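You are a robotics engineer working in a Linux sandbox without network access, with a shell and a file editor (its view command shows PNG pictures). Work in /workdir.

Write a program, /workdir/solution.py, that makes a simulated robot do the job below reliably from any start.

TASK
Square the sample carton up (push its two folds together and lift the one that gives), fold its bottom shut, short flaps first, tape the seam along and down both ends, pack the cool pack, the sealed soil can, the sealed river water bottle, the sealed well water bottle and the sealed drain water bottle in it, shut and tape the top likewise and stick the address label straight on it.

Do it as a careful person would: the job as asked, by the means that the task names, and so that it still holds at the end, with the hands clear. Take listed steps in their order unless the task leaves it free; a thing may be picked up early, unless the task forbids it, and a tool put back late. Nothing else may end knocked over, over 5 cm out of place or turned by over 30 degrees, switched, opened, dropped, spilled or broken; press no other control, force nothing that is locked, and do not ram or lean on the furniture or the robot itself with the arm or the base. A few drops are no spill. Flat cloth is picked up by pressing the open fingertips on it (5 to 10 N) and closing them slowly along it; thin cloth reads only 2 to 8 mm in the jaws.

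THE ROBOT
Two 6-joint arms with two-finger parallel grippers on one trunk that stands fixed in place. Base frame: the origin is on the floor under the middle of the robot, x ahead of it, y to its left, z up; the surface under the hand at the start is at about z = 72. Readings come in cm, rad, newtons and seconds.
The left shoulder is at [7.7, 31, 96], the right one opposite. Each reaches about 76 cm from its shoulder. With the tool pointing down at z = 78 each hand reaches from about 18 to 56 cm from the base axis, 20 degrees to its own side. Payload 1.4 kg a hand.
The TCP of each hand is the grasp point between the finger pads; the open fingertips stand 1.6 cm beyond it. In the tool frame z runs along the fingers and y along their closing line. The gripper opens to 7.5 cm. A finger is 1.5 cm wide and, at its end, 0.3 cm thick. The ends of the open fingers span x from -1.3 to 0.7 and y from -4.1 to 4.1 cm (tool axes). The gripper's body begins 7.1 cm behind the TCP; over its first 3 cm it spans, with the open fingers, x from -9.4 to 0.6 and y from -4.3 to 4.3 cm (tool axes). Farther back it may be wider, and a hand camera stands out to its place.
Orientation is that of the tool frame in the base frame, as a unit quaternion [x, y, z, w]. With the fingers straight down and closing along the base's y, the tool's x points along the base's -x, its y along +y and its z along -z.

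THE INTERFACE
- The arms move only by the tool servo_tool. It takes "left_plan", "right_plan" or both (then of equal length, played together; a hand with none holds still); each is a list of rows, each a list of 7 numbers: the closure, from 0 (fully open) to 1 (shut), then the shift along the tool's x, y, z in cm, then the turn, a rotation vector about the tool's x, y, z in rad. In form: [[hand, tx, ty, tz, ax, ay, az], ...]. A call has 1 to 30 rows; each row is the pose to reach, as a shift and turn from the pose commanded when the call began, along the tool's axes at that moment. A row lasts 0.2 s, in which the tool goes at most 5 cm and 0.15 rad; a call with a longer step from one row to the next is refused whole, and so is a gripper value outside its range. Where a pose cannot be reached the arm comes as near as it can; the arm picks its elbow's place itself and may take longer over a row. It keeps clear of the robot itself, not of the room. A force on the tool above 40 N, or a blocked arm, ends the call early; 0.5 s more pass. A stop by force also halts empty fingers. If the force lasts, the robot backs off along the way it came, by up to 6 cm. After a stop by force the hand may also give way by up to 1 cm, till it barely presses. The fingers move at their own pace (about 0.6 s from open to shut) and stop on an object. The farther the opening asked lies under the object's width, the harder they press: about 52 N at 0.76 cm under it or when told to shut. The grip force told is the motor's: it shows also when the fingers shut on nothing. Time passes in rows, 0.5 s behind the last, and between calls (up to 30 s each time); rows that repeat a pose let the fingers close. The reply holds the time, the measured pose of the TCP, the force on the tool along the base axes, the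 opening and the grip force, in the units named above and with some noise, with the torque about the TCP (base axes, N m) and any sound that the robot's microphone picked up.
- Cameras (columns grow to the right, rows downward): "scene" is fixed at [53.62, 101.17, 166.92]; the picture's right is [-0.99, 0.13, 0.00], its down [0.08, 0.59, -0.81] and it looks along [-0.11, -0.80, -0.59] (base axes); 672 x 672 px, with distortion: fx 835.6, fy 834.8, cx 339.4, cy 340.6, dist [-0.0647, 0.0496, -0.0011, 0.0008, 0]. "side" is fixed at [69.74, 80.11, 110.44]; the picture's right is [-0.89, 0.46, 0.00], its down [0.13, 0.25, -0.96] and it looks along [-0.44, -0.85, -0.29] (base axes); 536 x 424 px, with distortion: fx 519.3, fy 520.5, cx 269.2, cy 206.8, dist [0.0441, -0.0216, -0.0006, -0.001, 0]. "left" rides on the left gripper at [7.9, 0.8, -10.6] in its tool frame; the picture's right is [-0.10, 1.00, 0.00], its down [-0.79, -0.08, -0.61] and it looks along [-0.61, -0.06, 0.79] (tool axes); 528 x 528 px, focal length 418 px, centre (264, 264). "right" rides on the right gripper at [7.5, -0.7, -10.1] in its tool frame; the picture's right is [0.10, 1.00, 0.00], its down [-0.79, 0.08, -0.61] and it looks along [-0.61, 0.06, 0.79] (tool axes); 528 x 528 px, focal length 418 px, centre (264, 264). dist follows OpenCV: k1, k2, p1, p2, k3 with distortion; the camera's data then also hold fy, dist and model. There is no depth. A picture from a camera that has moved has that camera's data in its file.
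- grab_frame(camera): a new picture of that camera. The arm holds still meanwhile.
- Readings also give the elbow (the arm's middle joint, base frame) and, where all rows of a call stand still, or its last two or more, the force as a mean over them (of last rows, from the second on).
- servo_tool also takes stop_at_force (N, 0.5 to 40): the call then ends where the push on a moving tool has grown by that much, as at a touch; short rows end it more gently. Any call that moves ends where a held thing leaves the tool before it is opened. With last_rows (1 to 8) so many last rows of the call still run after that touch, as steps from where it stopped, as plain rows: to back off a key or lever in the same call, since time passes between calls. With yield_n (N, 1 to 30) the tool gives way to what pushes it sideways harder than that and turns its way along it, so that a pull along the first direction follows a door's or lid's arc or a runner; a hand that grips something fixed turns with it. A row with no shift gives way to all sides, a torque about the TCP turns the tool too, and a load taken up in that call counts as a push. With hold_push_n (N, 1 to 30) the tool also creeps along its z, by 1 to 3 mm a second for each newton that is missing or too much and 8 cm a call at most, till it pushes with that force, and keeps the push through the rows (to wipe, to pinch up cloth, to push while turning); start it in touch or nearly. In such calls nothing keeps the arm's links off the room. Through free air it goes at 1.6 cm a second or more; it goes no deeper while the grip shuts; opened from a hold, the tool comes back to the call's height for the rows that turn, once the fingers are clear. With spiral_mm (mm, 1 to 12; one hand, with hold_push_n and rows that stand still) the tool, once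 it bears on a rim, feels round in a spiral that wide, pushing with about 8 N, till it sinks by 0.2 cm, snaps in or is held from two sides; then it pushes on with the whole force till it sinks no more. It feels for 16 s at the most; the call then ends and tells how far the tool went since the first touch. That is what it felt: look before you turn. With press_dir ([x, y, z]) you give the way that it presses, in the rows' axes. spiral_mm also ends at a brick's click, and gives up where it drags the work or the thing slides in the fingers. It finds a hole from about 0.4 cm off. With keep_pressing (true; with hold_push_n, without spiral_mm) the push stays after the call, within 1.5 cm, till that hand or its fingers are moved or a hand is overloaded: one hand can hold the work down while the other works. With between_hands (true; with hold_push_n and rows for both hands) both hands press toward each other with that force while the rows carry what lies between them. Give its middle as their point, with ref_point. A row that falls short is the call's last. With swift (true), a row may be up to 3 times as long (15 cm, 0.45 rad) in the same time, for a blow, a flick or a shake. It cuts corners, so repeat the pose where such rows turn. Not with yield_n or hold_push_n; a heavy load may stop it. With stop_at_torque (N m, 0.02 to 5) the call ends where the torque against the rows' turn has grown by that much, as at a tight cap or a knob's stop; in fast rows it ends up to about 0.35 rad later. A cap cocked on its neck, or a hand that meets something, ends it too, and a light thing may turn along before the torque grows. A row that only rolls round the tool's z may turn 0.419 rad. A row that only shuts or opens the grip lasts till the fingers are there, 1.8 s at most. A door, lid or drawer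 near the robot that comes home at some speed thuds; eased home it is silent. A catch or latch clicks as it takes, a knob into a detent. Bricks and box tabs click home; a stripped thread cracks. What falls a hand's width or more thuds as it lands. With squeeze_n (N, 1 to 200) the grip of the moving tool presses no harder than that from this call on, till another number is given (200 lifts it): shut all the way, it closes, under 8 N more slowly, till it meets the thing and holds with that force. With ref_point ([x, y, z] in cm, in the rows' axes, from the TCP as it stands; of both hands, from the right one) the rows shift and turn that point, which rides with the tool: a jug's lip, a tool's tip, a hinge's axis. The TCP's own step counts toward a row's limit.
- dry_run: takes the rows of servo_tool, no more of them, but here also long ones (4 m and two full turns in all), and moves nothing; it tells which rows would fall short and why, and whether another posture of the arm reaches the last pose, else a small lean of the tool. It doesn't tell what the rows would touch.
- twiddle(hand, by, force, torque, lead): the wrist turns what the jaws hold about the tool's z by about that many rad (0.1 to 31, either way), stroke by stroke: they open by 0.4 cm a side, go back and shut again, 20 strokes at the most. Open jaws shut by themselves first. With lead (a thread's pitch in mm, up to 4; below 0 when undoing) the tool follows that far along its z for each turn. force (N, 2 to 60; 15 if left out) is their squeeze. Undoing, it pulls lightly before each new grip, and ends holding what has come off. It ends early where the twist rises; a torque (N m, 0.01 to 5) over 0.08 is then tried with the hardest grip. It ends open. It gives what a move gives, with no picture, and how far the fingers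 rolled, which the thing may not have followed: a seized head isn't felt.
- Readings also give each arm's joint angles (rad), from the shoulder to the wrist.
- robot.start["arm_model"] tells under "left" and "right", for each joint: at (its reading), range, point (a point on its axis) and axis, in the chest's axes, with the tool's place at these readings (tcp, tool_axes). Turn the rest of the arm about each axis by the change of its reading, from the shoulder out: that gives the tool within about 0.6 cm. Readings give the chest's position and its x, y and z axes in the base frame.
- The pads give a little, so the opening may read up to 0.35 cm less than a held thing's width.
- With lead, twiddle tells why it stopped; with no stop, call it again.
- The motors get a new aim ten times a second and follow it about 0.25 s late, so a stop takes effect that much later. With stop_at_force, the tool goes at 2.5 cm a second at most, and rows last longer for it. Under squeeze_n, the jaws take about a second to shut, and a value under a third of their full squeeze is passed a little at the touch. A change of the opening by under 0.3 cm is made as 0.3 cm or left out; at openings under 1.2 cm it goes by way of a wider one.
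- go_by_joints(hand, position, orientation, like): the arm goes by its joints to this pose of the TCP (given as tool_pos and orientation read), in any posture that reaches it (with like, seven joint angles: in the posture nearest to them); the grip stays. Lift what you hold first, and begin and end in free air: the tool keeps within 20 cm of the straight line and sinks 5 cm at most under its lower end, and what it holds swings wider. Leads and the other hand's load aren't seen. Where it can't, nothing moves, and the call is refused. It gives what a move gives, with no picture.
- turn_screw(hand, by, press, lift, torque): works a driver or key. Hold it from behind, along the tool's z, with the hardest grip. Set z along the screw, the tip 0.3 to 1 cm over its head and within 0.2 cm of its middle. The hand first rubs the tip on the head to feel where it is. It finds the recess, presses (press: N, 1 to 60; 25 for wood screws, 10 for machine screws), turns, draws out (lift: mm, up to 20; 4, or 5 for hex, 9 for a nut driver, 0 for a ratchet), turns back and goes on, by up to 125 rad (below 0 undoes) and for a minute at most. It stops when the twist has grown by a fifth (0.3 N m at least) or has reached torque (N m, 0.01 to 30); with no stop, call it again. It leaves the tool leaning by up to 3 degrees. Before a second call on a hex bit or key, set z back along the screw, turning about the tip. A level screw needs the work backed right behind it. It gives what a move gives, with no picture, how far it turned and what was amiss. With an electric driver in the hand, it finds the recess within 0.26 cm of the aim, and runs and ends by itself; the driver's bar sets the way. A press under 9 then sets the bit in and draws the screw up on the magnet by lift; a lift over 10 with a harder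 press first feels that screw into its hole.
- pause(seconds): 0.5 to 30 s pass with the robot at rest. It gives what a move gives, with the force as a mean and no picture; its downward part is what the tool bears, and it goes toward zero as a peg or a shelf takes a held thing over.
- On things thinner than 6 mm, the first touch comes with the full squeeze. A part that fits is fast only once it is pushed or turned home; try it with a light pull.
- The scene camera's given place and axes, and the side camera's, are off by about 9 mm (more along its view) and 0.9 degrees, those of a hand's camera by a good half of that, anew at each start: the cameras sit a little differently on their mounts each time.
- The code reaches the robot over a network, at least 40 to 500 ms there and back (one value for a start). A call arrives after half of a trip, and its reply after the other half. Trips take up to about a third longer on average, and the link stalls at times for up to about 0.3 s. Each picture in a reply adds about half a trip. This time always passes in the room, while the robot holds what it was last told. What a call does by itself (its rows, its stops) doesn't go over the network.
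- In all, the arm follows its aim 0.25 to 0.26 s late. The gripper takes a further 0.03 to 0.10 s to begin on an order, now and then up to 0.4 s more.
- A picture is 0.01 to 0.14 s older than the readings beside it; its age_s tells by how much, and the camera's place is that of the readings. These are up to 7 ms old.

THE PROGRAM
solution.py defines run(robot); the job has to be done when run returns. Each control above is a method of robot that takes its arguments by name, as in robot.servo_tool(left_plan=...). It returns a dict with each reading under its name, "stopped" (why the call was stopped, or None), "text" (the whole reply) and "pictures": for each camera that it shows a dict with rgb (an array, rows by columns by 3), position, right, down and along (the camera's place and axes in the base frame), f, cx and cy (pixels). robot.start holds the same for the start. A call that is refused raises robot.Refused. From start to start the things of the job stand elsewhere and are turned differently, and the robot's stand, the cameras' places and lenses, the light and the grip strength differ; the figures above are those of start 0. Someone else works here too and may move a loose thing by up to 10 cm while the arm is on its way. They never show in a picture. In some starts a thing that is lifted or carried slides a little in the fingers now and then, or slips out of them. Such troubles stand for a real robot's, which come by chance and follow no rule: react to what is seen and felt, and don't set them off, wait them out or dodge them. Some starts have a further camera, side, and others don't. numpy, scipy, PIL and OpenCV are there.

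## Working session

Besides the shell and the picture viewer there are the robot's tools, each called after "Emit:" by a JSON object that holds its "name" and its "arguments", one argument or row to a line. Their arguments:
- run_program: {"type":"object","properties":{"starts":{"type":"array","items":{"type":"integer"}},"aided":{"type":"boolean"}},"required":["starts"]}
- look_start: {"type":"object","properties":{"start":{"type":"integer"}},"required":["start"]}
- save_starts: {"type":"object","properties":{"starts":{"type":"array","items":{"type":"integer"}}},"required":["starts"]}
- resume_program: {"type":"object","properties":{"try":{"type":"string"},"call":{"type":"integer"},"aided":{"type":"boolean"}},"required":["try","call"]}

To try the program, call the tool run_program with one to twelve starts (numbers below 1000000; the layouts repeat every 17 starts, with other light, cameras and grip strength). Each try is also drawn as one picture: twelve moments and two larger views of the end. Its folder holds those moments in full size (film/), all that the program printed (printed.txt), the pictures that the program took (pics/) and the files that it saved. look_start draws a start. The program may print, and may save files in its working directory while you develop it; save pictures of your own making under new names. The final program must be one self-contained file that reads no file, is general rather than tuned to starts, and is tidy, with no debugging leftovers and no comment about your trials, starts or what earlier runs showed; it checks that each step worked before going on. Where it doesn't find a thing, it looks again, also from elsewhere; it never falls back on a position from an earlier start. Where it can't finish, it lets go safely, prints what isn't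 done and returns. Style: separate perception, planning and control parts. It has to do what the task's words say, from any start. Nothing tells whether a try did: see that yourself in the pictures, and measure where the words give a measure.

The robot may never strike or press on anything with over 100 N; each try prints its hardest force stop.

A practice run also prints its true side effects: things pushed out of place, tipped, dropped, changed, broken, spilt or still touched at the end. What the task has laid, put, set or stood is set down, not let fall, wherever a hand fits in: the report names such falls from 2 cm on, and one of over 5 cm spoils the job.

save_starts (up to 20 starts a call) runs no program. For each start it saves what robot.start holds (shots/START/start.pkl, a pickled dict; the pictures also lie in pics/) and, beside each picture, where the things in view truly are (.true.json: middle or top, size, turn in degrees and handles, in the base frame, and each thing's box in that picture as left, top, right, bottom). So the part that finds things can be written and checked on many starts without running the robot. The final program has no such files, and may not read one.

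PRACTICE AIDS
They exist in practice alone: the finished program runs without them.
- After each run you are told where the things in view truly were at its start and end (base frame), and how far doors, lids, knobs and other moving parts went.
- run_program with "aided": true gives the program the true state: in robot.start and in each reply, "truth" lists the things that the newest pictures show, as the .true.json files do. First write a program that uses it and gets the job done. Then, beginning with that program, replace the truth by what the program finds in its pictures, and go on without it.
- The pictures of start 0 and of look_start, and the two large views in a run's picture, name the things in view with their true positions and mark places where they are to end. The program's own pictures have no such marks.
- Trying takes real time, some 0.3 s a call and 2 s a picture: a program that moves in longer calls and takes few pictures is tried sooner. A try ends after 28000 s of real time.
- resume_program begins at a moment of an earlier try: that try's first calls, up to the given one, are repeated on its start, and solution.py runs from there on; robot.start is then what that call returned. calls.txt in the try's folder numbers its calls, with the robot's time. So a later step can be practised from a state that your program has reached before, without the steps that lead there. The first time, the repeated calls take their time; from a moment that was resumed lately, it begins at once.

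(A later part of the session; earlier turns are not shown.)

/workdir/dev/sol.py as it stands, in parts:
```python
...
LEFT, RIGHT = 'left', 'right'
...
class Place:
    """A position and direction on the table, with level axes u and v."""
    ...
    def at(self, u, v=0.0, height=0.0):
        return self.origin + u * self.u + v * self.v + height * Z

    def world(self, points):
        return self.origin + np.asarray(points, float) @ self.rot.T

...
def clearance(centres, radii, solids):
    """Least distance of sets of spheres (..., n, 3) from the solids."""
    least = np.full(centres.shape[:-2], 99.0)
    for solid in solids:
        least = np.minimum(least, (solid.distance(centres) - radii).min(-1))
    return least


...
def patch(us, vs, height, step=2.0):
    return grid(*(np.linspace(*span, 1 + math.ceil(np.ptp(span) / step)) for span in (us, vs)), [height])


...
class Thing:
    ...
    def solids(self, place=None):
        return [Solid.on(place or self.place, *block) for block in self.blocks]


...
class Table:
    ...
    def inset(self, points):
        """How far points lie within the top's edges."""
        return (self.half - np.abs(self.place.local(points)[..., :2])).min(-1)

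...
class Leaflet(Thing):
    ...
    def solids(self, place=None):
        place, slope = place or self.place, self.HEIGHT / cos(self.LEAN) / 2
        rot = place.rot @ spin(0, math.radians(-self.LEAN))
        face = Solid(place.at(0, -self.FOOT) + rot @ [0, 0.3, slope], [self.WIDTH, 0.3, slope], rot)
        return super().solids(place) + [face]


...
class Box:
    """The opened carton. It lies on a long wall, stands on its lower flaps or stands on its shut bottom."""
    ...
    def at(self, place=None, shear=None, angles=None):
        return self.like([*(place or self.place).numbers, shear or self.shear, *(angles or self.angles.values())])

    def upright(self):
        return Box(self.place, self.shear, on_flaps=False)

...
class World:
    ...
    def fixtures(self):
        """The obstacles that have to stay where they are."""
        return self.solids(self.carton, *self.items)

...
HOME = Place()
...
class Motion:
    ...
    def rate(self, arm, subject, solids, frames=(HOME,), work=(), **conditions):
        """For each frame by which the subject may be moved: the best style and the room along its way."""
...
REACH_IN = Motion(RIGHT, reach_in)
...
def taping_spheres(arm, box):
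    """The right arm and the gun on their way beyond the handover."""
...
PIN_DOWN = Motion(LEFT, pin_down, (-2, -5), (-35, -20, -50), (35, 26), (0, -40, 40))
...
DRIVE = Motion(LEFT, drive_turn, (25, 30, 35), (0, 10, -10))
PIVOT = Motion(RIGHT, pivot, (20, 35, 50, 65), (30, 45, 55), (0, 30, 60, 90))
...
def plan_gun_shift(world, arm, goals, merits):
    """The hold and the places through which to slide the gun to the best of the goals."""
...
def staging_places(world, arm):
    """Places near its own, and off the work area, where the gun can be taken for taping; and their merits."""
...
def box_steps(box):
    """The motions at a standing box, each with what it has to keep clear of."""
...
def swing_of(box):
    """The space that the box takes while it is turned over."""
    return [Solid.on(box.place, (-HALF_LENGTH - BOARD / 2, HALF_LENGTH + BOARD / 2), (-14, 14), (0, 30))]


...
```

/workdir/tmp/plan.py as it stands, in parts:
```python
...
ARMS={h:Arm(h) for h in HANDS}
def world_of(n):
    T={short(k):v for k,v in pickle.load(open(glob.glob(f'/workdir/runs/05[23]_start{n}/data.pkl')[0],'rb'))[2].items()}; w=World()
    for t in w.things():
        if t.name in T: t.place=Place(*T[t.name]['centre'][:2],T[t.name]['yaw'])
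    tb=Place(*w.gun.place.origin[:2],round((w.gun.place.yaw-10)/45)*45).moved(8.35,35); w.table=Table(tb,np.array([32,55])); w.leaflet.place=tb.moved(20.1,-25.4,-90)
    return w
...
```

```bash
cd /workdir; cat src/k_items.py src/l_erect.py src/m_fold.py src/n_tape.py src/z_job.py
```

```text
class Packer(Worker):
    """Moving the items about."""

    def take_item(self, carry):
        """Pick an item up. Returns False if it no longer stands where the carry was planned for."""
        hands, item, hand = self.hands, carry.item, carry.hand
        self.park(OTHER[hand])
        self.travel(hand, carry.pick().raised(HOVER[0]).backed(HOVER[1]))
        place = sight(item, self.eyes.take(hand))
        if place is None:
            self.find(item)
            return False
        moved, item.place = place.distance(item.place), place
        if moved > 2:
            return False
        grip = carry.pick()
        hands.move(1.5, **{hand: [grip.raised(HOVER[0] / 2).backed(HOVER[1] / 2), grip]})
        hands.settle(hand)
        hands.grip(hand, 0)
        if abs(hands.gap(hand) - item.width) > 0.7:
            raise Setback(f'the {item.name} is not in the fingers')
        hands.loads[hand] = item_load(item, grip)
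        hands.move(1.5, **{hand: grip.raised(9).opened(0)})
        return True

    def set_item(self, carry, in_box):
        hands, item, hand, end = self.hands, carry.item, carry.hand, carry.setting().opened(0)
        inward = (self.world.carton.place.origin - carry.foot) * [0.14, 0.14, 0]
        way = [end.raised(19).shifted(inward), end.raised(10).shifted(inward), end.raised(5)] if in_box else [end.raised(9)]
        self.travel(hand, way[0], without=(item,))
        hands.move(**{hand: way + [end.raised(1.2)]})
        hands.settle(hand)
        if hands.gap(hand) < item.width - 0.8:
            raise Setback(f'the {item.name} has slipped out')
        hands.move(CREEP, **{hand: end.raised(-0.4)})
        hands.loads[hand] = Load()
        item.place = Place(*carry.foot[:2], carry.set_head - carry.turned)
        item.place.origin[2] = carry.foot[2]
        gap = item.width + (1.2 if in_box else GRIP_SLACK)
        hands.move(**{hand: end})
        hands.grip(hand, gap)
        away = way[::-1] if in_box else [end.raised(HOVER[0]).backed(HOVER[1])]
        hands.move(2.5, **{hand: [target.opened(gap) for target in away]})

    def bring(self, item, goal_for, zone=NO_SPHERES, pinned=()):
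        """Bring an item to a goal, by way of another spot if need be; items in the way are moved first."""
        world = self.world
        for _ in range(8):
            goal = goal_for(item)
            carry = plan_bringing(world, self.arms, item, goal, pinned)
            if carry is None:
                break
            blockers = carry.blockers(world, self.arms)
            if blockers and len(pinned) < 2:
                self.put_aside(blockers[0], np.vstack([zone, carry.sweep(self.arms)]), (*pinned, item))
                continue
            if self.take_item(carry):
                self.set_item(carry, goal.in_box and carry.final)
                if carry.final:
                    return
        raise Setback(f'no way to move the {item.name}')

    def put_aside(self, item, zone, pinned=()):
        box = Box(self.work, 90).upright().solids()
        self.bring(item, lambda _: table_goal(self.world, self.arms, item, zone, item.place.origin, box), zone, pinned)

    def clear(self, zone):
        """Move all items out of the spheres that the work needs."""
        for _ in range(8):
            for item in in_the_way(self.world, zone)[:1]:
                self.put_aside(item, zone)

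    def pack(self):
        world = self.world
        while world.items:
            item = world.items[0]
            self.bring(item, lambda _: box_goal(world, self.arms, item))
            world.packed.append(world.items.pop(0))


class Erector(Packer):
    """From the flat carton to the square tube, standing bottom up."""

    def style(self, motion, subject, **conditions):
        """The best style for a motion among the things as they stand."""
        solids = self.world.solids(self.world.carton)
        (style,), (room,) = motion.rate(self.arms[motion.hand], subject, solids, **conditions)
        if room < -1:
            raise Setback('no room for the hand')
        return style

    def way(self, motion, subject, **conditions):
        return motion.way(subject, *self.style(motion, subject, **conditions))

    def slide_flat(self, goal):
        """Slide the flat carton to a place under a fingertip of each hand."""
        hands, world, flat = self.hands, self.world, self.world.carton
        for _ in range(5):
            if flat.place.moved(8).distance(goal.moved(8)) < 1.2 and abs(wrap(flat.place.yaw - goal.yaw)) < 4:
                return
            path, ways = slide_path(world, goal), None
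            for count in (9, 5) if path else ():
                ways = ways or plan_slide(world, self.arms, path[:count], world.solids(flat))
            if not ways:
                raise Setback('no way to slide the carton')
            self.approach(**{hand: way[0].raised(5) for hand, way in ways.items()})
            self.confirm(flat, *HANDS)
            hands.move(**{hand: way[0].raised(1.2) for hand, way in ways.items()})
            hands.move(CREEP, ramp=0.7, **{hand: [way[0], way[0].pushing(-4 * Z)] for hand, way in ways.items()})
            hands.move(1.2, **{hand: [b.pushing(2.2 * unit(b.pos - a.pos + 1e-6) - 4 * Z) for a, b in zip(way, way[1:])]
                               for hand, way in ways.items()})
            hands.move(**{hand: [way[-1], way[-1].raised(7)] for hand, way in ways.items()})
            flat.place = path[len(ways[LEFT]) - 1]
            self.find(flat)

    def pop_open(self, flat, start):
        """Press the right fold against the left fingertip and lift it. Returns the carton's place if it gave.

        Only a push near the seam between the two layers opens the carton; a lower one clamps it shut.
        """
        hands = self.hands
        hands.skim(RIGHT, start, -8 * flat.u)
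        touch = Target.tip(hands.pose(RIGHT).point(), start.rot)
        flat, lifted = flat.moved(flat.local(touch.point())[0] - 0.2 - FLAT_ENDS[1]), touch.raised(2.5)
        hands.move(0.5, right=[touch.pushing(-3 * flat.u), lifted.pushing(-5 * flat.u)])
        if hands.lag(RIGHT) @ flat.u > -1.2:
            hands.move(0.6, right=[lifted.pushing(-16 * flat.u), prising(flat, 22, start.rot),
                                           prising(flat, 38, start.rot)])
            if norm(hands.pose(RIGHT).point() - flat.at(FLAT_ENDS[0])) < 38.1:
                return flat
            hands.move(0.6, right=[lifted.pushing(-3 * flat.u), touch.pushing(-3 * flat.u)])
        else:
            hands.move(0.6, right=lifted.shifted(2 * flat.u))
        hands.move(0.6, right=touch.shifted(2 * flat.u + 0.5 * Z))
        return None

    def square_up(self):
        """Push the flat carton's folds together and lift the right one, till the tube stays open."""
        hands, flat = self.hands, self.world.carton.place
        stop, lift = self.way(STOP_FOLD, flat), self.way(LIFT_FOLD, flat)
        self.approach(left=stop[0], right=lift[0])
        self.confirm(self.world.carton, *HANDS)
        hands.move(1.0, left=stop[1].raised(1.3), right=lift[1].raised(1.3))
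        hands.move(CREEP, left=stop[1].raised(-0.6), right=lift[1].raised(-0.6))
        floor, rot = hands.pose(RIGHT).point()[2], lift[0].rot
        hands.move(CREEP, left=stop[1].shifted(hands.lag(LEFT) - 0.9 * Z), right=lift[1].raised(floor - TABLE_Z + 1.2))
        for height in (0.84, 0.98, 0.7, 0.9, 0.6):
            opened = self.pop_open(flat, Target.tip([*hands.targets[RIGHT].point()[:2], floor + height], rot))
            if opened:
                break
        else:
            raise Setback('the fold does not give')
        self.world.carton = Box(opened, TUBE_SHEAR, lying=True)
        hands.move(1.0, right=[prising(opened, angle, rot) for angle in range(50, 111, 15)])
        back = [(angle, 15.9) for angle in range(100, 49, -10)] + [(42, 17.5), (40, 21)]
        hands.move(1.0, right=[Target.tip(fold_arc(opened, *stop), rot) for stop in back])
        hands.move(left=[stop[1].raised(2), stop[0].raised(8).shifted(-3 * flat.u)],
                   right=Target.tip(fold_arc(opened, 45, 27), rot))

    def stand_up(self):
        """Lift the lying tube by a bottom flap and stand it on its top flaps at the work place."""
        hands, lying = self.hands, self.world.carton
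        _, hand, (dip, skew, roll), standing = plan_raising(self.world, self.arms, lying, self.work,
                                                            self.world.solids(lying))
        fork, foot = fork_flap(lying, dip, skew, roll), lying_like(standing)
        self.approach(**{hand: fork[0]})
        self.confirm_box(hand)
        hands.move(1.2, **{hand: fork[1:]})
        hands.grip(hand, 0)
        if hands.gap(hand) < 0.12:
            raise Setback('the flap is not in the fingers')
        hands.move(1.5, 5, **{hand: carry_tube(lying, standing, skew, roll)})
        hands.grip(hand, 2.0)
        upright = raised_flap(foot, 88, 72, skew, roll).opened(3.5)
        hands.move(1.0, **{hand: [upright, upright.raised(FORK_DEPTH + 3)]})
        self.world.carton = standing

    def hold_square(self):
        """Pinch both short flaps, shear the tube far beyond square and hold it square at the work place."""
        hands, box = self.hands, self.world.carton
        self.approach(**{hand: pinch_end(box, hand).opened(5).raised(6) for hand in HANDS})
        self.confirm_box(*HANDS)
        hands.move(1.2, **{hand: pinch_end(box, hand).opened(5) for hand in HANDS})
        hands.move(rest=4, **{hand: pinch_end(box, hand) for hand in HANDS})
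        if min(map(hands.gap, HANDS)) < 0.12:
            raise Setback('a short flap is not in the fingers')
        stages = [box.at(box.place.toward(self.work, 0.5), (box.shear + 90) / 2)] + [
            box.at(self.work.moved(yaw=yaw), shear) for yaw, shear in ((0, 90), (-26, 144), (-4, 98), (0, 92))]
        hands.move(1.2, 5, **{hand: [pinch_end(stage, hand) for stage in stages] for hand in HANDS})
        self.world.carton = box.at(self.work, 90)



def crease_force(bent):
    """About what the fingertips need to bend a short flap so far from its rest."""
    return min(4.5, 0.16 * bent)


class Folder(Erector):
    """Folding the upper flaps shut, the short ones first."""

    SET = 0.53                           # the share of a fold that a crease keeps

    def bend(self, hand, steps, holder):
        """Push a flap through (target, way to push, expected force) steps while the other hand holds against it."""
        hands, extra = self.hands, 0.0
        for target, push, force in steps:
            force = np.clip(force + extra, 0, 7.5) * push
            hands.move(1.0, ramp=1.5, **{hand: target.pushing(force), OTHER[hand]: holder.pushing(force * [-0.8, -0.8, 0])})
            extra -= hands.lag(hand) @ push

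    def start_left_flap(self):
        """Begin the left short flap out of the pinch; leaning in, it keeps the tube square."""
        hands, box = self.hands, self.world.carton
        holder = pinch_end(box, RIGHT)
        self.bend(LEFT, [(*in_fork(box, angle), crease_force(angle)) for angle in (10, 22, 34, 46, 58, 70)], holder)
        away = [in_fork(box, angle)[0].opened(3.8).raised(up) for angle, up in ((45, 0.5), (30, 9))]
        hands.move(1.0, left=away, right=holder)
        box.angles[LEFT_END] = 70 * self.SET

    def back_up(self, hand):
        """Set the fingertips against an end wall."""
        box = self.world.carton
        way = self.way(BACK_WALL[hand], box, work=box.panels())
        self.travel(hand, way[0])
        self.hands.move(1.0, **{hand: way[1]})
        return way

    def fold_short(self, hand, holder):
        """Fold a short flap well beyond shut, so that it stays half shut."""
        hands, box, side = self.hands, self.world.carton, END[hand]
        style = self.style(FOLD_SHORT[hand], box, work=all_but_flap(box, side))
        rest, deepest = box.angles[side], 118 if box.on_flaps else 109

        def at(angle):
            return on_short_flap(box, hand, angle, *style)

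        self.travel(hand, at(rest - 22)[0].raised(8))
        hands.move(**{hand: at(rest - 22)[0]})
        angles = np.linspace(rest + 8, deepest, 2 + int((deepest - rest) / 17))
        self.bend(hand, [(*at(angle), crease_force(angle - rest)) for angle in angles], holder)
        away = [at(angle)[0] for angle in (85, 55)]
        hands.move(1.2, ramp=1.5, **{hand: away + [away[-1].raised(8)], OTHER[hand]: holder})
        box.angles[side] = deepest * self.SET

    def fold_backed(self, hand):
        way = self.back_up(OTHER[hand])
        self.fold_short(hand, way[1])
        self.hands.move(**{OTHER[hand]: way[0]})

    def fold_first_shorts(self):
        """From the pinch that holds the tube square: fold both short flaps."""
        hands, box = self.hands, self.world.carton
        holder = pinch_end(box, RIGHT)
        self.start_left_flap()
        self.fold_short(LEFT, holder)
        hands.grip(RIGHT, 3)
        hands.move(right=holder.opened(3).raised(7))
        self.find_box(6, 8)
        self.fold_backed(RIGHT)

    def pinch_long(self, side):
        """Take a long flap by its left end. Returns the hand's target at any angle of that flap."""
        hands, box = self.hands, self.world.carton
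        (dip,), rest = self.style(ROLL_LONG[side], box), box.angles[side]
        outside = on_long_flap(box, side, rest, dip, -3.5).opened(4.5)
        self.travel(LEFT, outside)
        hands.move(1.2, left=on_long_flap(box, side, rest, dip).opened(4.5))
        hands.grip(LEFT, 0)
        if hands.gap(LEFT) < 0.12:
            raise Setback('a long flap is not in the fingers')

        def at(angle, inward=2.5):
            moment = np.interp(angle - rest, (0, 15, 30), (0.1, 0.33, 0.38)) * np.cross(Z, heading(box.place.yaw + side))
            return on_long_flap(box, side, angle, dip, inward).pushing(-4 * Z, -moment)
        return at

    def finish_long(self, side, at, angles):
        """Roll a pinched long flap on through these angles, and let it go."""
        hands, rest = self.hands, angles[-1] * self.SET
        hands.move(1.0, 4.5, rest=2, left=[at(angle) for angle in angles])
        hands.move(1.0, 5, ramp=1.5, left=at(rest + 3).slack())
        hands.grip(LEFT, 2.6)
        hands.move(1.2, left=at(rest + 3, -4).slack().opened(2.6))
        self.world.carton.angles[side] = rest

    def fold_longs(self):
        """Hold both short flaps down, trap them under the far long flap, then start the near one."""
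        hands, box = self.hands, self.world.carton
        above, down = self.way(SKI_ON, box)
        self.park(LEFT)
        self.travel(RIGHT, above)
        hands.move(1.0, ramp=1.2, rest=2, right=[down.raised(5), down.pushing(-7.5 * Z, at=SKI)])
        force = np.clip(7.5 + 2.5 * hands.lag(RIGHT, SKI)[2], 4, 13)
        hands.move(right=down.pushing(-force * Z, at=SKI))
        box.angles[LEFT_END] = box.angles[RIGHT_END] = 88
        at = self.pinch_long(FAR_SIDE)
        hands.move(1.0, 4.5, left=[at(angle) for angle in (15, 30, 46)])
        hands.move(1.2, right=[down.raised(4), above.raised(2)])
        self.finish_long(FAR_SIDE, at, (58, 72))
        self.finish_long(NEAR_SIDE, self.pinch_long(NEAR_SIDE), (15, 30, 45, 60, 76))

    def shut_longs(self):
        """Press both long flaps down; then the left hand alone holds them, a finger on each."""
        hands, box = self.hands, self.world.carton
        sides, spots = {LEFT: FAR_SIDE, RIGHT: NEAR_SIDE}, {LEFT: -5, RIGHT: 1}
        rots = {hand: box.place.aim(*self.style(SHUT_LONG[hand], box)) for hand in HANDS}

        def on(hand, angle, force=0.0, gap=0.0):
            target, push = over_long_flap(box, sides[hand], angle, spots[hand], rots[hand], gap)
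            return target.pushing(force * push)

        self.approach(**{hand: on(hand, 18).raised(5) for hand in HANDS})
        hands.move(**{hand: on(hand, 18) for hand in HANDS})
        hands.move(0.7, **{hand: [on(hand, *stop) for stop in ((40, 1), (55, 3), (70, 5), (90, 8))]
                                   for hand in HANDS})
        hands.move(0.4, left=[on(LEFT, 90, 8, 4.2), on(LEFT, 90, 16, 4.2)])
        hands.move(1.2, right=[on(RIGHT, 90), on(RIGHT, 90).backed(8)])
        box.angles = dict.fromkeys(SIDES, 90.0)


class Taper(Folder):
    """Handling the tape gun, and taping a seam."""

    ROLL_FORCE, HOLD_FORCE = 6.0, 18.0

    def grasp_gun(self, hold):
        hands, gun = self.hands, self.world.gun
        self.travel(RIGHT, on_gun(gun.place, hold).raised(6.5))
        gun.place = self.confirm(gun, RIGHT)
        grip = on_gun(gun.place, hold)
        hands.move(1.0, right=[grip.raised(4), grip])
        hands.settle(RIGHT)
        hands.grip(RIGHT, 0)
        if abs(hold.gap - 2.2 - hands.gap(RIGHT)) > 0.5:
            raise Setback('the tape gun is not in the fingers')
        return grip.opened(0)

    def release_gun(self, hold, place):
        self.world.gun.place = place
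        self.hands.grip(RIGHT, hold.gap)
        self.hands.move(1.5, right=on_gun(place, hold).raised(7))

    def shift_gun(self, goals, merits):
        hold, path = plan_gun_shift(self.world, self.arms[RIGHT], goals, merits)
        self.grasp_gun(hold)
        self.hands.move(0.8, 3, right=[on_gun(place, hold).opened(0) for place in path])
        self.release_gun(hold, path[-1])
        self.find(self.world.gun, [RIGHT])

    def stage_gun(self):
        """Slide the gun to where the hand can take it as taping needs it."""
        world, arm = self.world, self.arms[RIGHT]
        self.find(world.gun, [RIGHT])
        world.gun_home = world.gun_home or world.gun.place
        for _ in range(3):
            self.shift_gun(*staging_places(world, arm))
            if room_to_lift(arm, [world.gun.place], world.solids(world.gun))[0] > 0.8:
                return
        raise Setback('the tape gun cannot be reached')

    def return_gun(self):
        """Slide the gun back to its own place."""
        world = self.world
        self.find(world.gun, [RIGHT])
        goals = places_about(world.gun_home, 2, 1, np.arange(-12, 13, 6))
        for limit in (0.45, 0.65, 0.75):
            if misplacement(world.gun.place, world.gun_home) > limit:
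                self.shift_gun(goals, -3 * np.array([misplacement(goal, world.gun_home) for goal in goals]))
        if misplacement(world.gun.place, world.gun_home) > 0.9:
            raise Setback('the tape gun is not back in its place')

    def take_gun(self):
        grip = self.grasp_gun(GUN_GRIP)
        self.hands.loads[RIGHT] = HELD_GUN
        self.hands.move(1.0, right=[grip.raised(height) for height in (0.5, 13)])

    def lay_gun(self):
        hands, place = self.hands, self.world.gun.place
        grip = on_gun(place, GUN_GRIP).opened(0)
        self.travel(RIGHT, grip.raised(13), without=(self.world.gun,))
        hands.move(1.2, right=grip.raised(2.5))
        hands.move(CREEP, right=[grip, grip.raised(-0.3).pushing(-HELD_GUN.weight * Z, at=HELD_GUN.centre)])
        hands.loads[RIGHT] = Load()
        hands.targets[RIGHT] = hands.targets[RIGHT].slack()
        self.release_gun(GUN_GRIP, place)

    def roll(self, holder, *stops, speed=0.45):
        """Lead the roller through (u, height, force) stops while the left hand holds the box against it."""
        box = self.world.carton
        self.hands.move(speed, 2.5, right=[roller_at(box, *stop) for stop in stops],
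                        left=[holder.pushing(-self.HOLD_FORCE * Z - 0.8 * stop[2][0] * box.place.u) for stop in stops])

    def roller(self):
        """Where the roller truly is: along the seam, and over the top."""
        box = self.world.carton
        u, _, height = box.place.local(self.hands.pose(RIGHT).point(HELD_ROLLER))
        return u, height - box.top

    def tape_seam(self):
        """With the flaps held shut: run the tape up the right end, along the seam and down the left end."""
        hands, box, force = self.hands, self.world.carton, self.ROLL_FORCE
        holder = hands.targets[LEFT].slack()
        self.travel(RIGHT, roller_at(box, ROLLER_U + 4, -TAPE_DOWN), without=(self.world.gun,))
        self.roll(holder, (ROLLER_U, -TAPE_DOWN, ZERO), (ROLLER_U, -TAPE_DOWN, -force * X), speed=CREEP)
        wall = self.roller()[0]
        self.roll(holder, (wall, -2.5, -force * X))
        self.roll(holder, (wall, 0, -force * X))
        self.roll(holder, (wall - 0.3, 0.8, -force / 2 * X), (wall - 2.2, ROLLER_RADIUS, -force * Z))
        top = self.roller()[1]
        self.roll(holder, (HANDOVER_U, top, -force * Z))
        above, pin = self.way(PIN_DOWN, box, other=taping_spheres(self.arms[RIGHT], box))
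        hands.move(1.2, left=[holder, holder.raised(4), above, pin.raised(1.5)])
        hands.move(CREEP, left=[pin, pin.pushing(-self.HOLD_FORCE * Z)])
        self.roll(pin, (-END_U + 2.5, top, -force * Z), speed=0.7)
        top = self.roller()[1]
        for u in np.arange(-END_U + 2, -END_U - 5, -0.5):
            self.roll(pin, (u, top, -force * Z))
            if self.roller()[1] < top - 0.7:
                break
        wall = -ROLLER_U
        self.roll(pin, (wall, top - 2, force / 2 * X), (wall, top - 2, force * X))
        wall = self.roller()[0]
        self.roll(pin, (wall, top - 4, force * X))
        self.roll(pin, (wall, top - ROLLER_RADIUS - TAPE_DOWN, force * X))
        for lean in np.arange(END_LEAN - 5, CUT_LEAN - 1, -4):
            self.roll(pin, (wall, top - ROLLER_RADIUS - TAPE_DOWN, force * X, lean))
        self.roll(pin, (wall, -TAPE_DOWN, ZERO, CUT_LEAN), (wall - 4, -TAPE_DOWN, ZERO, CUT_LEAN), speed=1)
        hands.move(1.5, right=hands.targets[RIGHT].raised(TAPE_DOWN + 5))
        hands.move(1.2, left=[pin, above, above.backed(5)])


class Job(Taper):
    pass
```

```bash
cd /workdir; cat dev/devrun.py dev/todo_main.py tmp/p4.py; cat tmp/plan.py | head -60
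```

```text
"""dev harness: logging, checkpoints, truth. dev/todo.py: RESUME=(try,call) or None; main(job)"""
import sys,os,glob,pickle,shutil,traceback,time
import sol
from sol import *
np.set_printoptions(precision=1,suppress=True,linewidth=200)
class S: n=0; truth={}; last={}; job=None; free=[]; pics=False; watch=False; shown={}; at=np.zeros(5)
short=lambda n:n.replace('sample ','').replace('sealed ','').replace('red ','').replace('carton leaflet','leaflet')
def note(r):
    if 'truth' in r: S.last={short(x['name']):x for x in r['truth']}; S.truth.update(S.last)
f=lambda v,n=1:','.join(f'{x:.{n}f}' for x in v)
def where():
    fr=[x for x in traceback.extract_stack() if x.filename.endswith(('sol.py','todo.py')) and x.name not in ('call','send','play','move','follow','grip','take','relax','settle','travel','main','<lambda>')]
    return f'{fr[-1].name}:{fr[-1].lineno}' if fr else 'todo'
_call,_send=Hands.call,Hands.send
def call(s,name,**k):
    S.n+=1; r=_call(s,name,**k); note(r); S.reply=r
    if name=='grab_frame' and S.pics: print(f'#{S.n} pic',k['camera'],where())
    return r
def send(s,rows,opt):
    err=''
    try: _send(s,rows,opt)
    except Stopped as e: err='STOP '+str(e)[:90]; raise
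    finally:
        out=[]
        for h,(_,_,g) in rows[-1].items():
            p=s.pose(h); out.append(f"{h[0].upper()} {f(g.point(),0)} e{f(p.point()-g.point())} a{np.degrees(norm(to_rotvec(p.rot@g.rot.T))):.0f} g{s.gap(h):.1f}"+(f' F{f(g.wrench[:3],0)}' if g.wrench.any() else ''))
            if not g.wrench.any() and not s.loads[h].weight and not err: S.free.append((h,s.arms[h].solve(*s.command[h])[0],s.read_joints(h),s.drag[h].copy(),where()))
        x=[l[:110] for l in S.reply['text'].split('\n') if not l.startswith(('t:','stops so far','stopped in','left_','right_','chest','left joints allow','right joints allow'))]
        print(f'#{S.n}',where(),' | '.join(out),err,*x)
        if S.watch and 'carton' in S.last: flaps(True)
Hands.call,Hands.send=call,send
mark=lambda r:[r['t']/20,*r['left_tool_pos'],*r['right_tool_pos'],*r['left_orientation'],*r['right_orientation']]
def lookup(r):
    best=(9e9,)
    for p in sorted(glob.glob('/workdir/runs/*/state/index.txt')):
        for l in open(p):
            n,*m=map(float,l.split()); d=norm(np.array(m)-mark(r))
            if d<best[0]+.002: best=d,p.replace('index.txt',f'{int(n)}.pkl'),int(n)
    print('resume',best); return best[1:]
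def checkpoint(tag=''):
    os.makedirs('state',exist_ok=True); h=S.job.hands; r,h.robot=h.robot,None; h.reading={k:v for k,v in h.reading.items() if k!='pictures'}
    pickle.dump((S.job.__dict__,S.truth,S.last),open(f'state/{S.n}.pkl','wb')); h.robot=r
    open('state/index.txt','a').write(' '.join(map(str,[S.n,*mark(h.reading)]))+'\n'); print(f'== checkpoint {S.n} {tag} t={h.reading["t"]:.0f}')
def snap(cam='scene'): S.job.hands.call('grab_frame',camera=cam)
def say(*a): print(*a); print(*a,file=S.out)
def off(thing):
    x=S.truth.get(thing.name)
    if x is None or thing.place is None: return np.full(3,np.nan)
    d=thing.place.numbers-[*x['centre'][:2],x['yaw']]; return np.r_[d[:2],wrap(d[2],thing.period) if thing.period else 0]
def flaps(news=False):
    c=S.truth['carton']; s=f"   T {c['centre']} yaw {c['yaw']:.0f} tilt {c['tilt']}{'' if 'carton' in S.last else ' (old)'} |"
    for k,x in sorted(S.last.items()):
        if 'now' in x and k.startswith('carton'):
            w=k.split()[1:]; key=w[0][0].upper()+w[1][0]
            if not news or abs(S.shown.get(key,0)-x['now'])>1.5: s+=' '+key+f"={x['now']:.0f}"; S.shown[key]=x['now']
    now=np.r_[c['centre'],c['yaw']/4,c['tilt']/4]
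    if not news or not s.endswith('|') or norm(now-S.at)>.35: print(s); S.at=now
def run(robot):
    for n in ('todo','sol'): shutil.copy(f'/workdir/dev/{n}.py',f'{n}_copy.py')
    S.out=sys.stdout; sys.stdout=open('log.txt','w',buffering=1)
    import todo
    try:
        cls=getattr(sol,'Job',Worker)
        if robot.start.get('t',1)>0.01:
            p,n=lookup(robot.start); d,S.truth,S.last=pickle.load(open(p,'rb'))
            S.job=cls.__new__(cls); S.job.__dict__.update(d); S.job.hands.robot=robot; S.n=n
        else: S.job=cls(robot); note(robot.start)
        todo.main(S.job)
    except Exception:
        say('ABORT',''.join(traceback.format_exception(*sys.exc_info())[-3:])[-600:])
        try: snap()
        except Exception: pass
    finally:
        checkpoint('end'); pickle.dump(S.free,open('free.pkl','wb')); sys.stdout=S.out
def true_box(box):
    T=S.truth; c={k:np.array(T['carton'+k]['centre']) if 'carton'+k in S.last else None for k in ('',' back wall',' left wall',' right wall')}
    f,b,l,r=c.values(); yaw=T['carton']['yaw']
    if box.lying:
        sh=[x['now'] for k,x in S.last.items() if k in('carton left wall','carton right wall')]
        return np.array([*T['carton']['centre'][:2],yaw,sh[0] if sh else np.nan,0,0,0,0])
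    mid=(f+b)/2 if f is not None and b is not None else (l+r)/2 if l is not None and r is not None else np.full(3,np.nan)
    yaw=box.place.yaw+wrap(yaw-box.place.yaw,180); sh=[x['now'] for k,x in S.last.items() if k in('carton left wall','carton right wall')]
    s=(bearing(b-f)-yaw)%180 if f is not None and b is not None else np.nan
    end='bottom' if box.on_flaps else 'top'; names=('right','back','left','front') if box.on_flaps else ('right','front','left','back')
    return np.array([*mid[:2],yaw,s]+[S.last.get(f'carton {n} {end} flap',{}).get('now',np.nan) for n in names])
def boxerr(tag=''):
    b=S.job.world.carton; t=true_box(b); print('   box',tag,b.numbers,'err',b.numbers-t,S.job.scores.get('box'))
from devrun import *
def step(j,name,fn):
    if name in j.did: return
    fn(); j.did.append(name); checkpoint(name)
def things(j): print('   off',*[f'{t.name[:5]}{off(t)}' for t in j.world.things() if isinstance(t,Thing)])
def main(j):
    w=j.world
    if not hasattr(j,'did'): j.did=['survey'] if w.table else []; w.packed=[]; w.items[0].reach=3.2; [setattr(i,'reach',0) for i in w.items[1:]]; j.__dict__.pop('pictures',0)
    step(j,'survey',j.survey)
    def plan(): j.flat,j.work,j.zone=plan_layout(w,j.arms); print('F',j.flat.moved(8).numbers,'W',j.work.numbers); j.clear(j.zone); j.park(*HANDS); snap(); things(j)
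    step(j,'clear',plan)
    def slide(): j.slide_flat(j.flat); things(j); print(j.scores['carton'])
    step(j,'slide',slide)
    def square(): S.watch=True; j.square_up(); j.find_box(15,3); boxerr()
    step(j,'square',square)
    def stand(): j.stand_up(); j.find_box(15,8); boxerr()
    step(j,'stand',stand)
    def hold(): j.hold_square(); snap(); boxerr()
    step(j,'hold',hold)
    S.watch=True
    if S.n==167: j.did.append('shorts'); j.find_box(4,10); boxerr()
    def shorts(): j.fold_first_shorts(); j.find_box(4,10); boxerr()
    step(j,'shorts',shorts)
    def longs(): j.fold_longs(); j.find_box(2,10); boxerr()
    step(j,'longs',longs)
    def shut(): j.shut_longs(); snap(); boxerr()
    step(j,'shut',shut)
from plan import *
res={}
for n in map(int,sys.argv[1:]):
    w=world_of(n); w.gun_home=w.gun.place; t0=time.time(); arm=ARMS[RIGHT]
    hold,path=plan_gun_shift(w,arm,*staging_places(w,arm)); w.gun.place=path[-1]
    print(n,'t%.0f gun'%(time.time()-t0),GUN_HOLDS.index(hold),path[-1].numbers-path[0].numbers,'%.1f %.1f'%(room_at_gun(arm,hold,path,w.solids(w.gun)).min(),room_to_lift(arm,path[-1:],w.solids(w.gun))[0]),end=' ')
    t0=time.time(); P=plan_work(w,ARMS); t1=time.time()
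    try:
        F,W,zone=plan_layout(w,ARMS); L=Box(F.moved(DRIFT),TUBE_SHEAR,True); r=plan_raising(w,ARMS,L,W,w.fixtures()); s=plan_slide(w,ARMS,slide_path(w,F),w.fixtures()); s=(0,s and round(norm(s[LEFT][0].pos-s[RIGHT][0].pos)))
        print('t%.0f %.0f'%(t1-t0,time.time()-t1),len(P),'%.1f'%P[0][0],'W',W.numbers,'F',F.moved(8).numbers,'sq',[round(m.rate(ARMS[m.hand],F,w.fixtures())[1][0],1).item() for m in (STOP_FOLD,LIFT_FOLD)],'up %.1f'%r[0],r[1:3],r[3].place.yaw,'slide',s[1:],len(in_the_way(w,zone))); res[n]=(F,W,zone,w.gun.place)
    except Setback as e: print(e,len(P),P and (P[0][0],P[0][1].numbers))
    pickle.dump(res,open(f'lay_{sys.argv[1]}.pkl','wb'))
import sys,glob,pickle,time; sys.path.insert(0,'/workdir/dev')
from sol import *
np.set_printoptions(precision=1,suppress=True,linewidth=220)
short=lambda n:n.replace('sample ','').replace('sealed ','').replace('red ','').replace('carton leaflet','leaflet')
ARMS={h:Arm(h) for h in HANDS}
def world_of(n):
    T={short(k):v for k,v in pickle.load(open(glob.glob(f'/workdir/runs/05[23]_start{n}/data.pkl')[0],'rb'))[2].items()}; w=World()
    for t in w.things():
        if t.name in T: t.place=Place(*T[t.name]['centre'][:2],T[t.name]['yaw'])
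    tb=Place(*w.gun.place.origin[:2],round((w.gun.place.yaw-10)/45)*45).moved(8.35,35); w.table=Table(tb,np.array([32,55])); w.leaflet.place=tb.moved(20.1,-25.4,-90)
    return w
def why(h,t,solids=(),work=(),other=None,held=None,tag=''):
    arm=ARMS[h]; q,lee=arm.solve(t.pos,t.rot); S=arm.spheres(q,t.gap); o,r=S[PAST_TIP],RADII[PAST_TIP]; d={'ik':20*lee,'trunk':trunk_clearance(S)-1.5,'table':((o[:,2]-r-72)/TAPER).min()}
    if len(solids): d['solids']=clearance(S,RADII,solids)
    if len(work):
        m=np.array([(s.distance(o)-r)/TAPER for s in work]); i,k=np.unravel_index(m.argmin(),m.shape); k=PAST_TIP[k]; d[f'work{i}@{HAND[k,:3] if k<len(HAND) else k}']=m.min()
    if other is not None: d['other']=separation(S,RADII,*other)
    d['all']=room_left(arm,q,t.gap,solids,other,() if held is None else held)
    print('   ',tag,{k:round(float(v),1) for k,v in d.items() if v<3},np.degrees(q).round())
```

```bash
cd /workdir/tmp; cat > w1.py <<'EOF'
from plan import *
n=int(sys.argv[1]); w=world_of(n); w.gun_home=w.gun.place; arm=ARMS[RIGHT]
try:
    hold,path=plan_gun_shift(w,arm,*staging_places(w,arm)); w.gun.place=path[-1]
except Setback as e: print(e)
fx=w.fixtures(); print('gun',w.gun.place.numbers,'home',w.gun_home.numbers,'feeder',w.feeder.place.numbers,'table',w.table.place.numbers)
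foot, floor = patch((-12, 12), (-8.4, 8.4), 3.0, 2.6), patch((-12.5, 12.5), (-12.5, 9), 3.0, 2.6)
names={v:k for k,v in globals().items() if isinstance(v,Motion)}
for d in ('ROLL_LONG','SHUT_LONG','FOLD_SHORT','BACK_WALL'):
    for k,v in globals()[d].items(): names[v]=d+str(k)
box=Box(HOME,90)
places=[Place(x,y,yaw) for yaw in (-45,-60) for x,y in ((40,-14),(42,-10),(44,-8),(44,-14),(46,-14),(48,-10),(44,-20),(48,-20))]
print(' '*24,*[f'{p.origin[0]:.0f},{p.origin[1]:.0f},{p.yaw:.0f}'.rjust(10) for p in places])
def row(t,v): print(t.ljust(24),*[f'{x:10.1f}' for x in v])
row('inset',[w.table.inset(p.world(floor)).min() for p in places]); row('fixt',[clearance(p.world(floor),0.,fx) for p in places]); row('gunhome',[clearance(p.world(foot),0.,w.gun.solids(w.gun_home)) for p in places])
turning = [(motion, {'work': swing_of(box)}) for motion in (DRIVE, PIVOT)]
for tag,subject, steps in (('U ',box.upright(), [(REACH_IN, {})] + box_steps(box.upright())), ('F ',box, box_steps(box) + turning)):
    for m,c in steps:
        v=m.rate(ARMS[m.hand],subject,fx,places,**c)[1]
        if v.min()<2: row(tag+names[m],v)
    row(tag+'pin',[PIN_DOWN.rate(ARMS[LEFT], subject.at(p), fx, other=taping_spheres(ARMS[RIGHT], subject.at(p)))[1][0] for p in places])
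EOF
python3 w1.py 0; python3 w1.py 7; python3 w1.py 1
```

```text
gun [  2.4 -54.1 -12.5] home [  4.7 -50.8 -35. ] feeder [  61.7   -6.6 -135. ] table [ 35.4 -32.  -45. ]
                         40,-14,-45 42,-10,-45  44,-8,-45 44,-14,-45 46,-14,-45 48,-10,-45 44,-20,-45 48,-20,-45 40,-14,-60 42,-10,-60  44,-8,-60 44,-14,-60 46,-14,-60 48,-10,-60 44,-20,-60 48,-20,-60
inset                          10.1        8.7        8.7       12.9       14.3       12.9       17.2       19.0        7.3        5.9        5.9       10.1       11.5       10.1       14.4       17.1
fixt                            5.6        1.3       -1.5        2.7        1.3       -2.9        6.7        4.2        6.8        3.1        0.8        3.5        1.7       -1.3        6.0        3.1
gunhome                        35.8       40.0       42.9       38.6       40.0       44.3       34.4       37.2       33.3       37.4       40.2       36.6       38.2       42.1       33.5       36.9
U REACH_IN                      1.4       -0.0       -1.9       -0.4       -1.7       -7.7        0.2       -2.2        2.3        0.9       -1.1        0.5       -0.8       -6.8        1.0       -1.4
U SKI_ON                        4.8        4.7        3.9        5.4        4.4        4.0        3.5        1.3        5.8        5.7        4.9        3.9        6.5        6.2        5.6        3.7
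U ROLL_LONG270                 -1.0       -1.0       -0.8       -0.8        0.4        2.3       -0.8        2.4       -0.2        1.4        2.9        2.9        3.5        3.7        3.1        6.5
U TAPE_SEAM                     0.2        0.2        0.7        0.7        2.0        3.0        0.7        3.6        0.3        1.2        2.7        2.7        4.0        4.0        2.7        4.0
U FOLD_SHORTleft                4.6        4.6        4.6        4.6        4.6        4.6       -1.5       -2.6        4.6        4.6        4.6        4.6        4.6        4.6        1.9        0.1
U BACK_WALLleft                 1.8        2.2        3.2        3.2        3.9        3.9        3.2        3.9        2.8        3.9        3.9        3.9        3.9        3.9        3.9        3.9
U BACK_WALLright                3.8        3.8        3.2        1.7        1.7        1.7        1.7        1.1        3.5        3.8        3.8        3.8        3.8        3.8        2.1        1.4
U pin                           2.9        2.9        2.9        2.9        2.9        2.9        2.9        2.9        2.8        2.4        1.8        2.5        1.8        1.3        2.8        1.8
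F SKI_ON                        6.1        4.9        3.7        4.6        4.0        4.2        1.2        0.2        3.0        3.5        2.9        4.6        3.8        3.9        5.1        4.5
F TAPE_SEAM                     1.0        2.7        4.0        5.0        6.8        5.9        6.1        8.5        5.1        6.4        7.4        8.2        9.0        9.0        8.3        9.0
F FOLD_SHORTleft                4.6        4.6        4.6        3.2        1.5        3.5       -4.7       -5.3        4.6        4.6        4.6        2.9        1.9        3.1        0.7       -4.0
F FOLD_SHORTright               2.2        3.0        3.0        2.2        2.3        2.3        2.2        1.7        3.0        3.0        3.0        3.0        3.0        3.0        3.0        3.0
F BACK_WALLright                2.0        2.7        1.7        1.7        1.7        1.7        1.7        1.1        3.8        3.8        3.8        3.8        3.8        3.8        2.8        1.7
F DRIVE                        -0.5        0.2        1.4        1.4        2.2        2.2        1.4        2.7        1.6        2.2        2.2        2.2        3.1        3.1        2.4        3.1
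F PIVOT                         3.6        3.6        3.6        2.7       -1.5       -1.0       -2.5       -8.7        3.7        3.7        3.7        3.7        3.6        3.2        2.3        2.3
F pin                           2.9        2.9        2.9        2.9        2.9        2.8        2.9        2.9        1.8        1.5        1.2        1.8        1.3        0.4        1.8        0.5
gun [ 44.  -37.8  40. ] home [ 44.2 -27.6  10. ] feeder [ 58.8  42.  -82. ] table [52.6  7.4  0. ]
                         40,-14,-45 42,-10,-45  44,-8,-45 44,-14,-45 46,-14,-45 48,-10,-45 44,-20,-45 48,-20,-45 40,-14,-60 42,-10,-60  44,-8,-60 44,-14,-60 46,-14,-60 48,-10,-60 44,-20,-60 48,-20,-60
inset                           1.8        3.8        5.8        5.8        7.8        9.8        5.8        9.8        2.4        4.4        6.4        6.4        8.4       10.4        6.4       10.4
fixt                            1.2        2.9        4.2       -1.5       -2.0        1.3       -2.8       -2.8        3.3        5.8        5.6        1.4        0.3        2.3       -2.8       -2.8
gunhome                        -2.8       -2.1       -1.6       -2.8       -2.8       -1.7       -2.8       -2.8       -2.8       -0.7        0.0       -2.8       -2.8       -2.8       -2.8       -2.8
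U REACH_IN                      1.4       -0.0       -1.9       -0.4       -1.7       -7.7        0.2       -2.2        2.3        0.9       -1.1        0.5       -0.8       -6.8        0.7       -1.4
U SKI_ON                        4.8        4.7        3.9        5.4        4.4        4.0        3.5        1.3        5.8        5.7        4.9        3.9        6.5        6.2        5.2        3.7
U ROLL_LONG270                 -1.0       -1.0       -0.8       -0.8        0.4        2.3       -0.8        2.4       -0.2        1.4        2.9        2.9        3.5        3.7        3.1        6.5
U TAPE_SEAM                     0.2        0.2        0.7        0.7        0.7        3.3       -1.6       -1.6       -0.5        1.2        2.7        0.9        0.2        2.1       -1.8       -1.6
U FOLD_SHORTleft                4.6        4.6        4.6        4.6        4.6        4.6       -1.5       -2.6        4.6        4.6        4.6        4.6        4.6        4.6        1.9        0.1
U BACK_WALLleft                 1.8        2.2        3.2        3.2        3.9        3.9        3.2        3.9        2.8        3.9        3.9        3.9        3.9        3.9        3.9        3.9
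U BACK_WALLright                3.1        3.4        3.2        1.7        1.7        1.7        1.7        1.7        2.9        3.1        3.7        3.1        3.1        3.4        2.2        2.4
U pin                           2.9        2.9        2.9        2.9        2.9        2.9        2.9        2.9        2.8        2.4        1.8        2.5        1.8        1.3        2.8        1.8
F SKI_ON                        6.1        4.9        3.7        4.6        4.0        4.2        1.2        0.2        3.0        3.5        2.9        4.6        3.8        3.9        5.1        4.5
F TAPE_SEAM                     1.0        2.7        4.0        5.0        6.7        7.2        6.1        6.3        5.1        6.4        7.4        6.5        6.6        7.6        6.1        6.3
F FOLD_SHORTleft                4.6        4.6        4.6        3.2        1.5        3.5       -4.7       -5.3        4.6        4.6        4.6        2.9        1.9        3.1        0.7       -4.0
F FOLD_SHORTright               2.2        3.0        3.0        2.2        2.3        2.3        2.2        1.7        3.0        3.0        3.0        3.0        3.0        3.0        3.0        3.0
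F BACK_WALLright                2.0        2.7        1.7        1.7        1.7        1.7        1.7        1.7        3.8        3.8        3.8        3.8        3.8        3.8        3.8        1.7
F DRIVE                        -0.5        0.2        1.4        1.4        2.2        2.2        1.4        2.7        1.6        2.2        2.2        2.2        3.1        3.1        2.4        3.1
F PIVOT                         2.3        2.3        2.3        1.6       -1.5       -1.0       -2.5       -8.7        2.6        3.2        3.2        3.2        2.3        2.3        0.6        0.6
F pin                           2.9        2.9        2.9        2.9        2.9        2.8        2.9        2.9        1.8        1.5        1.2        1.8        1.3        0.4        1.8        0.5
gun [ -2.3 -52.1  -5. ] home [  1.1 -47.2 -35. ] feeder [  50.     6.5 -146. ] table [ 31.8 -28.4 -45. ]
                         40,-14,-45 42,-10,-45  44,-8,-45 44,-14,-45 46,-14,-45 48,-10,-45 44,-20,-45 48,-20,-45 40,-14,-60 42,-10,-60  44,-8,-60 44,-14,-60 46,-14,-60 48,-10,-60 44,-20,-60 48,-20,-60
inset                          15.2       13.8       13.8       18.0       19.4       18.0       16.7       13.9       12.4       11.0       11.0       15.2       16.6       15.2       14.8       12.0
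fixt                            5.1        1.0       -1.6        2.3        0.9       -2.6        6.5        3.6        3.9        0.0       -2.6        0.6       -1.1       -3.0        3.7        0.8
gunhome                        35.8       40.0       42.8       38.6       40.0       44.3       34.4       37.2       34.3       38.1       40.9       37.8       39.5       43.3       34.8       38.3
U REACH_IN                      1.4       -0.0       -1.9       -0.4       -1.7       -7.7        0.2       -2.2        2.3        0.9       -1.1        0.5       -0.8       -6.8        1.0       -1.4
U SKI_ON                        4.8        4.7        3.9        5.4        4.4        4.0        3.5        1.3        5.8        5.7        4.9        3.9        6.5        6.2        5.6        3.7
U ROLL_LONG270                 -1.0       -1.0       -0.8       -0.8        0.4        2.3       -0.8        2.4       -0.2        1.4        2.9        2.9        3.5        3.7        3.1        6.4
U TAPE_SEAM                     0.2        0.2        0.7        0.7        2.0        3.6        0.7        3.6        0.3        1.2        2.7        2.7        4.0        0.7        2.7        3.9
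U FOLD_SHORTleft                4.6        4.6        4.6        4.6        4.6        4.6       -1.5       -2.6        4.6        4.6        4.6        4.6        4.6        4.0        1.9        0.1
U BACK_WALLleft                 1.8        2.2        3.2        3.2        3.9        3.9        3.2        3.9        2.8        3.9        3.9        3.9        3.9        3.6        3.9        3.9
U BACK_WALLright                2.8        3.8        3.2        1.7        1.7        1.7       -1.3       -4.0        2.8        3.8        3.8        2.8        2.4        3.0       -0.9       -0.4
U pin                           2.9        2.9        2.8        2.9        2.9        2.7        2.9        2.9        2.8        2.4        1.8        2.3        1.2        1.3        2.0        1.2
F SKI_ON                        6.1        4.9        3.7        4.6        4.0        4.2        1.2        0.2        3.0        3.5        2.9        4.6        3.8        3.9        5.1        4.5
F TAPE_SEAM                     1.0        2.7        4.0        5.0        6.8        6.9        6.1        3.9        5.1        6.4        6.2        8.2        6.9        4.8        7.3        4.4
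F FOLD_SHORTleft                4.6        4.6        4.6        3.2        1.5        3.5       -4.7       -5.3        4.6        4.6        4.6        2.9        1.9        3.1        0.7       -4.0
F FOLD_SHORTright               2.2        3.0        3.0        2.2        2.3        2.3        2.2        1.7        3.0        3.0        3.0        3.0        3.0        3.0        2.1        3.0
F BACK_WALLright                2.0        2.7        1.7        1.7        1.7        1.7       -1.3       -4.0        3.4        3.8        3.8        2.8        2.4        3.0        0.2        0.4
F DRIVE                        -0.5        0.2        1.4        1.4        1.6        1.1        1.4        2.2        1.6        1.3        1.2        1.1       -0.1       -0.6        1.7        1.5
F PIVOT                         3.6        3.6        3.6        2.6       -1.5       -1.0       -2.5       -8.7        3.0        3.7        3.7        3.0        2.7        3.2        0.7       -1.8
F pin                           2.9        2.9        2.9        2.9        2.9        2.8        2.9        2.9        1.8        1.5        1.2        1.8        1.3        0.4        1.8        0.5
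```

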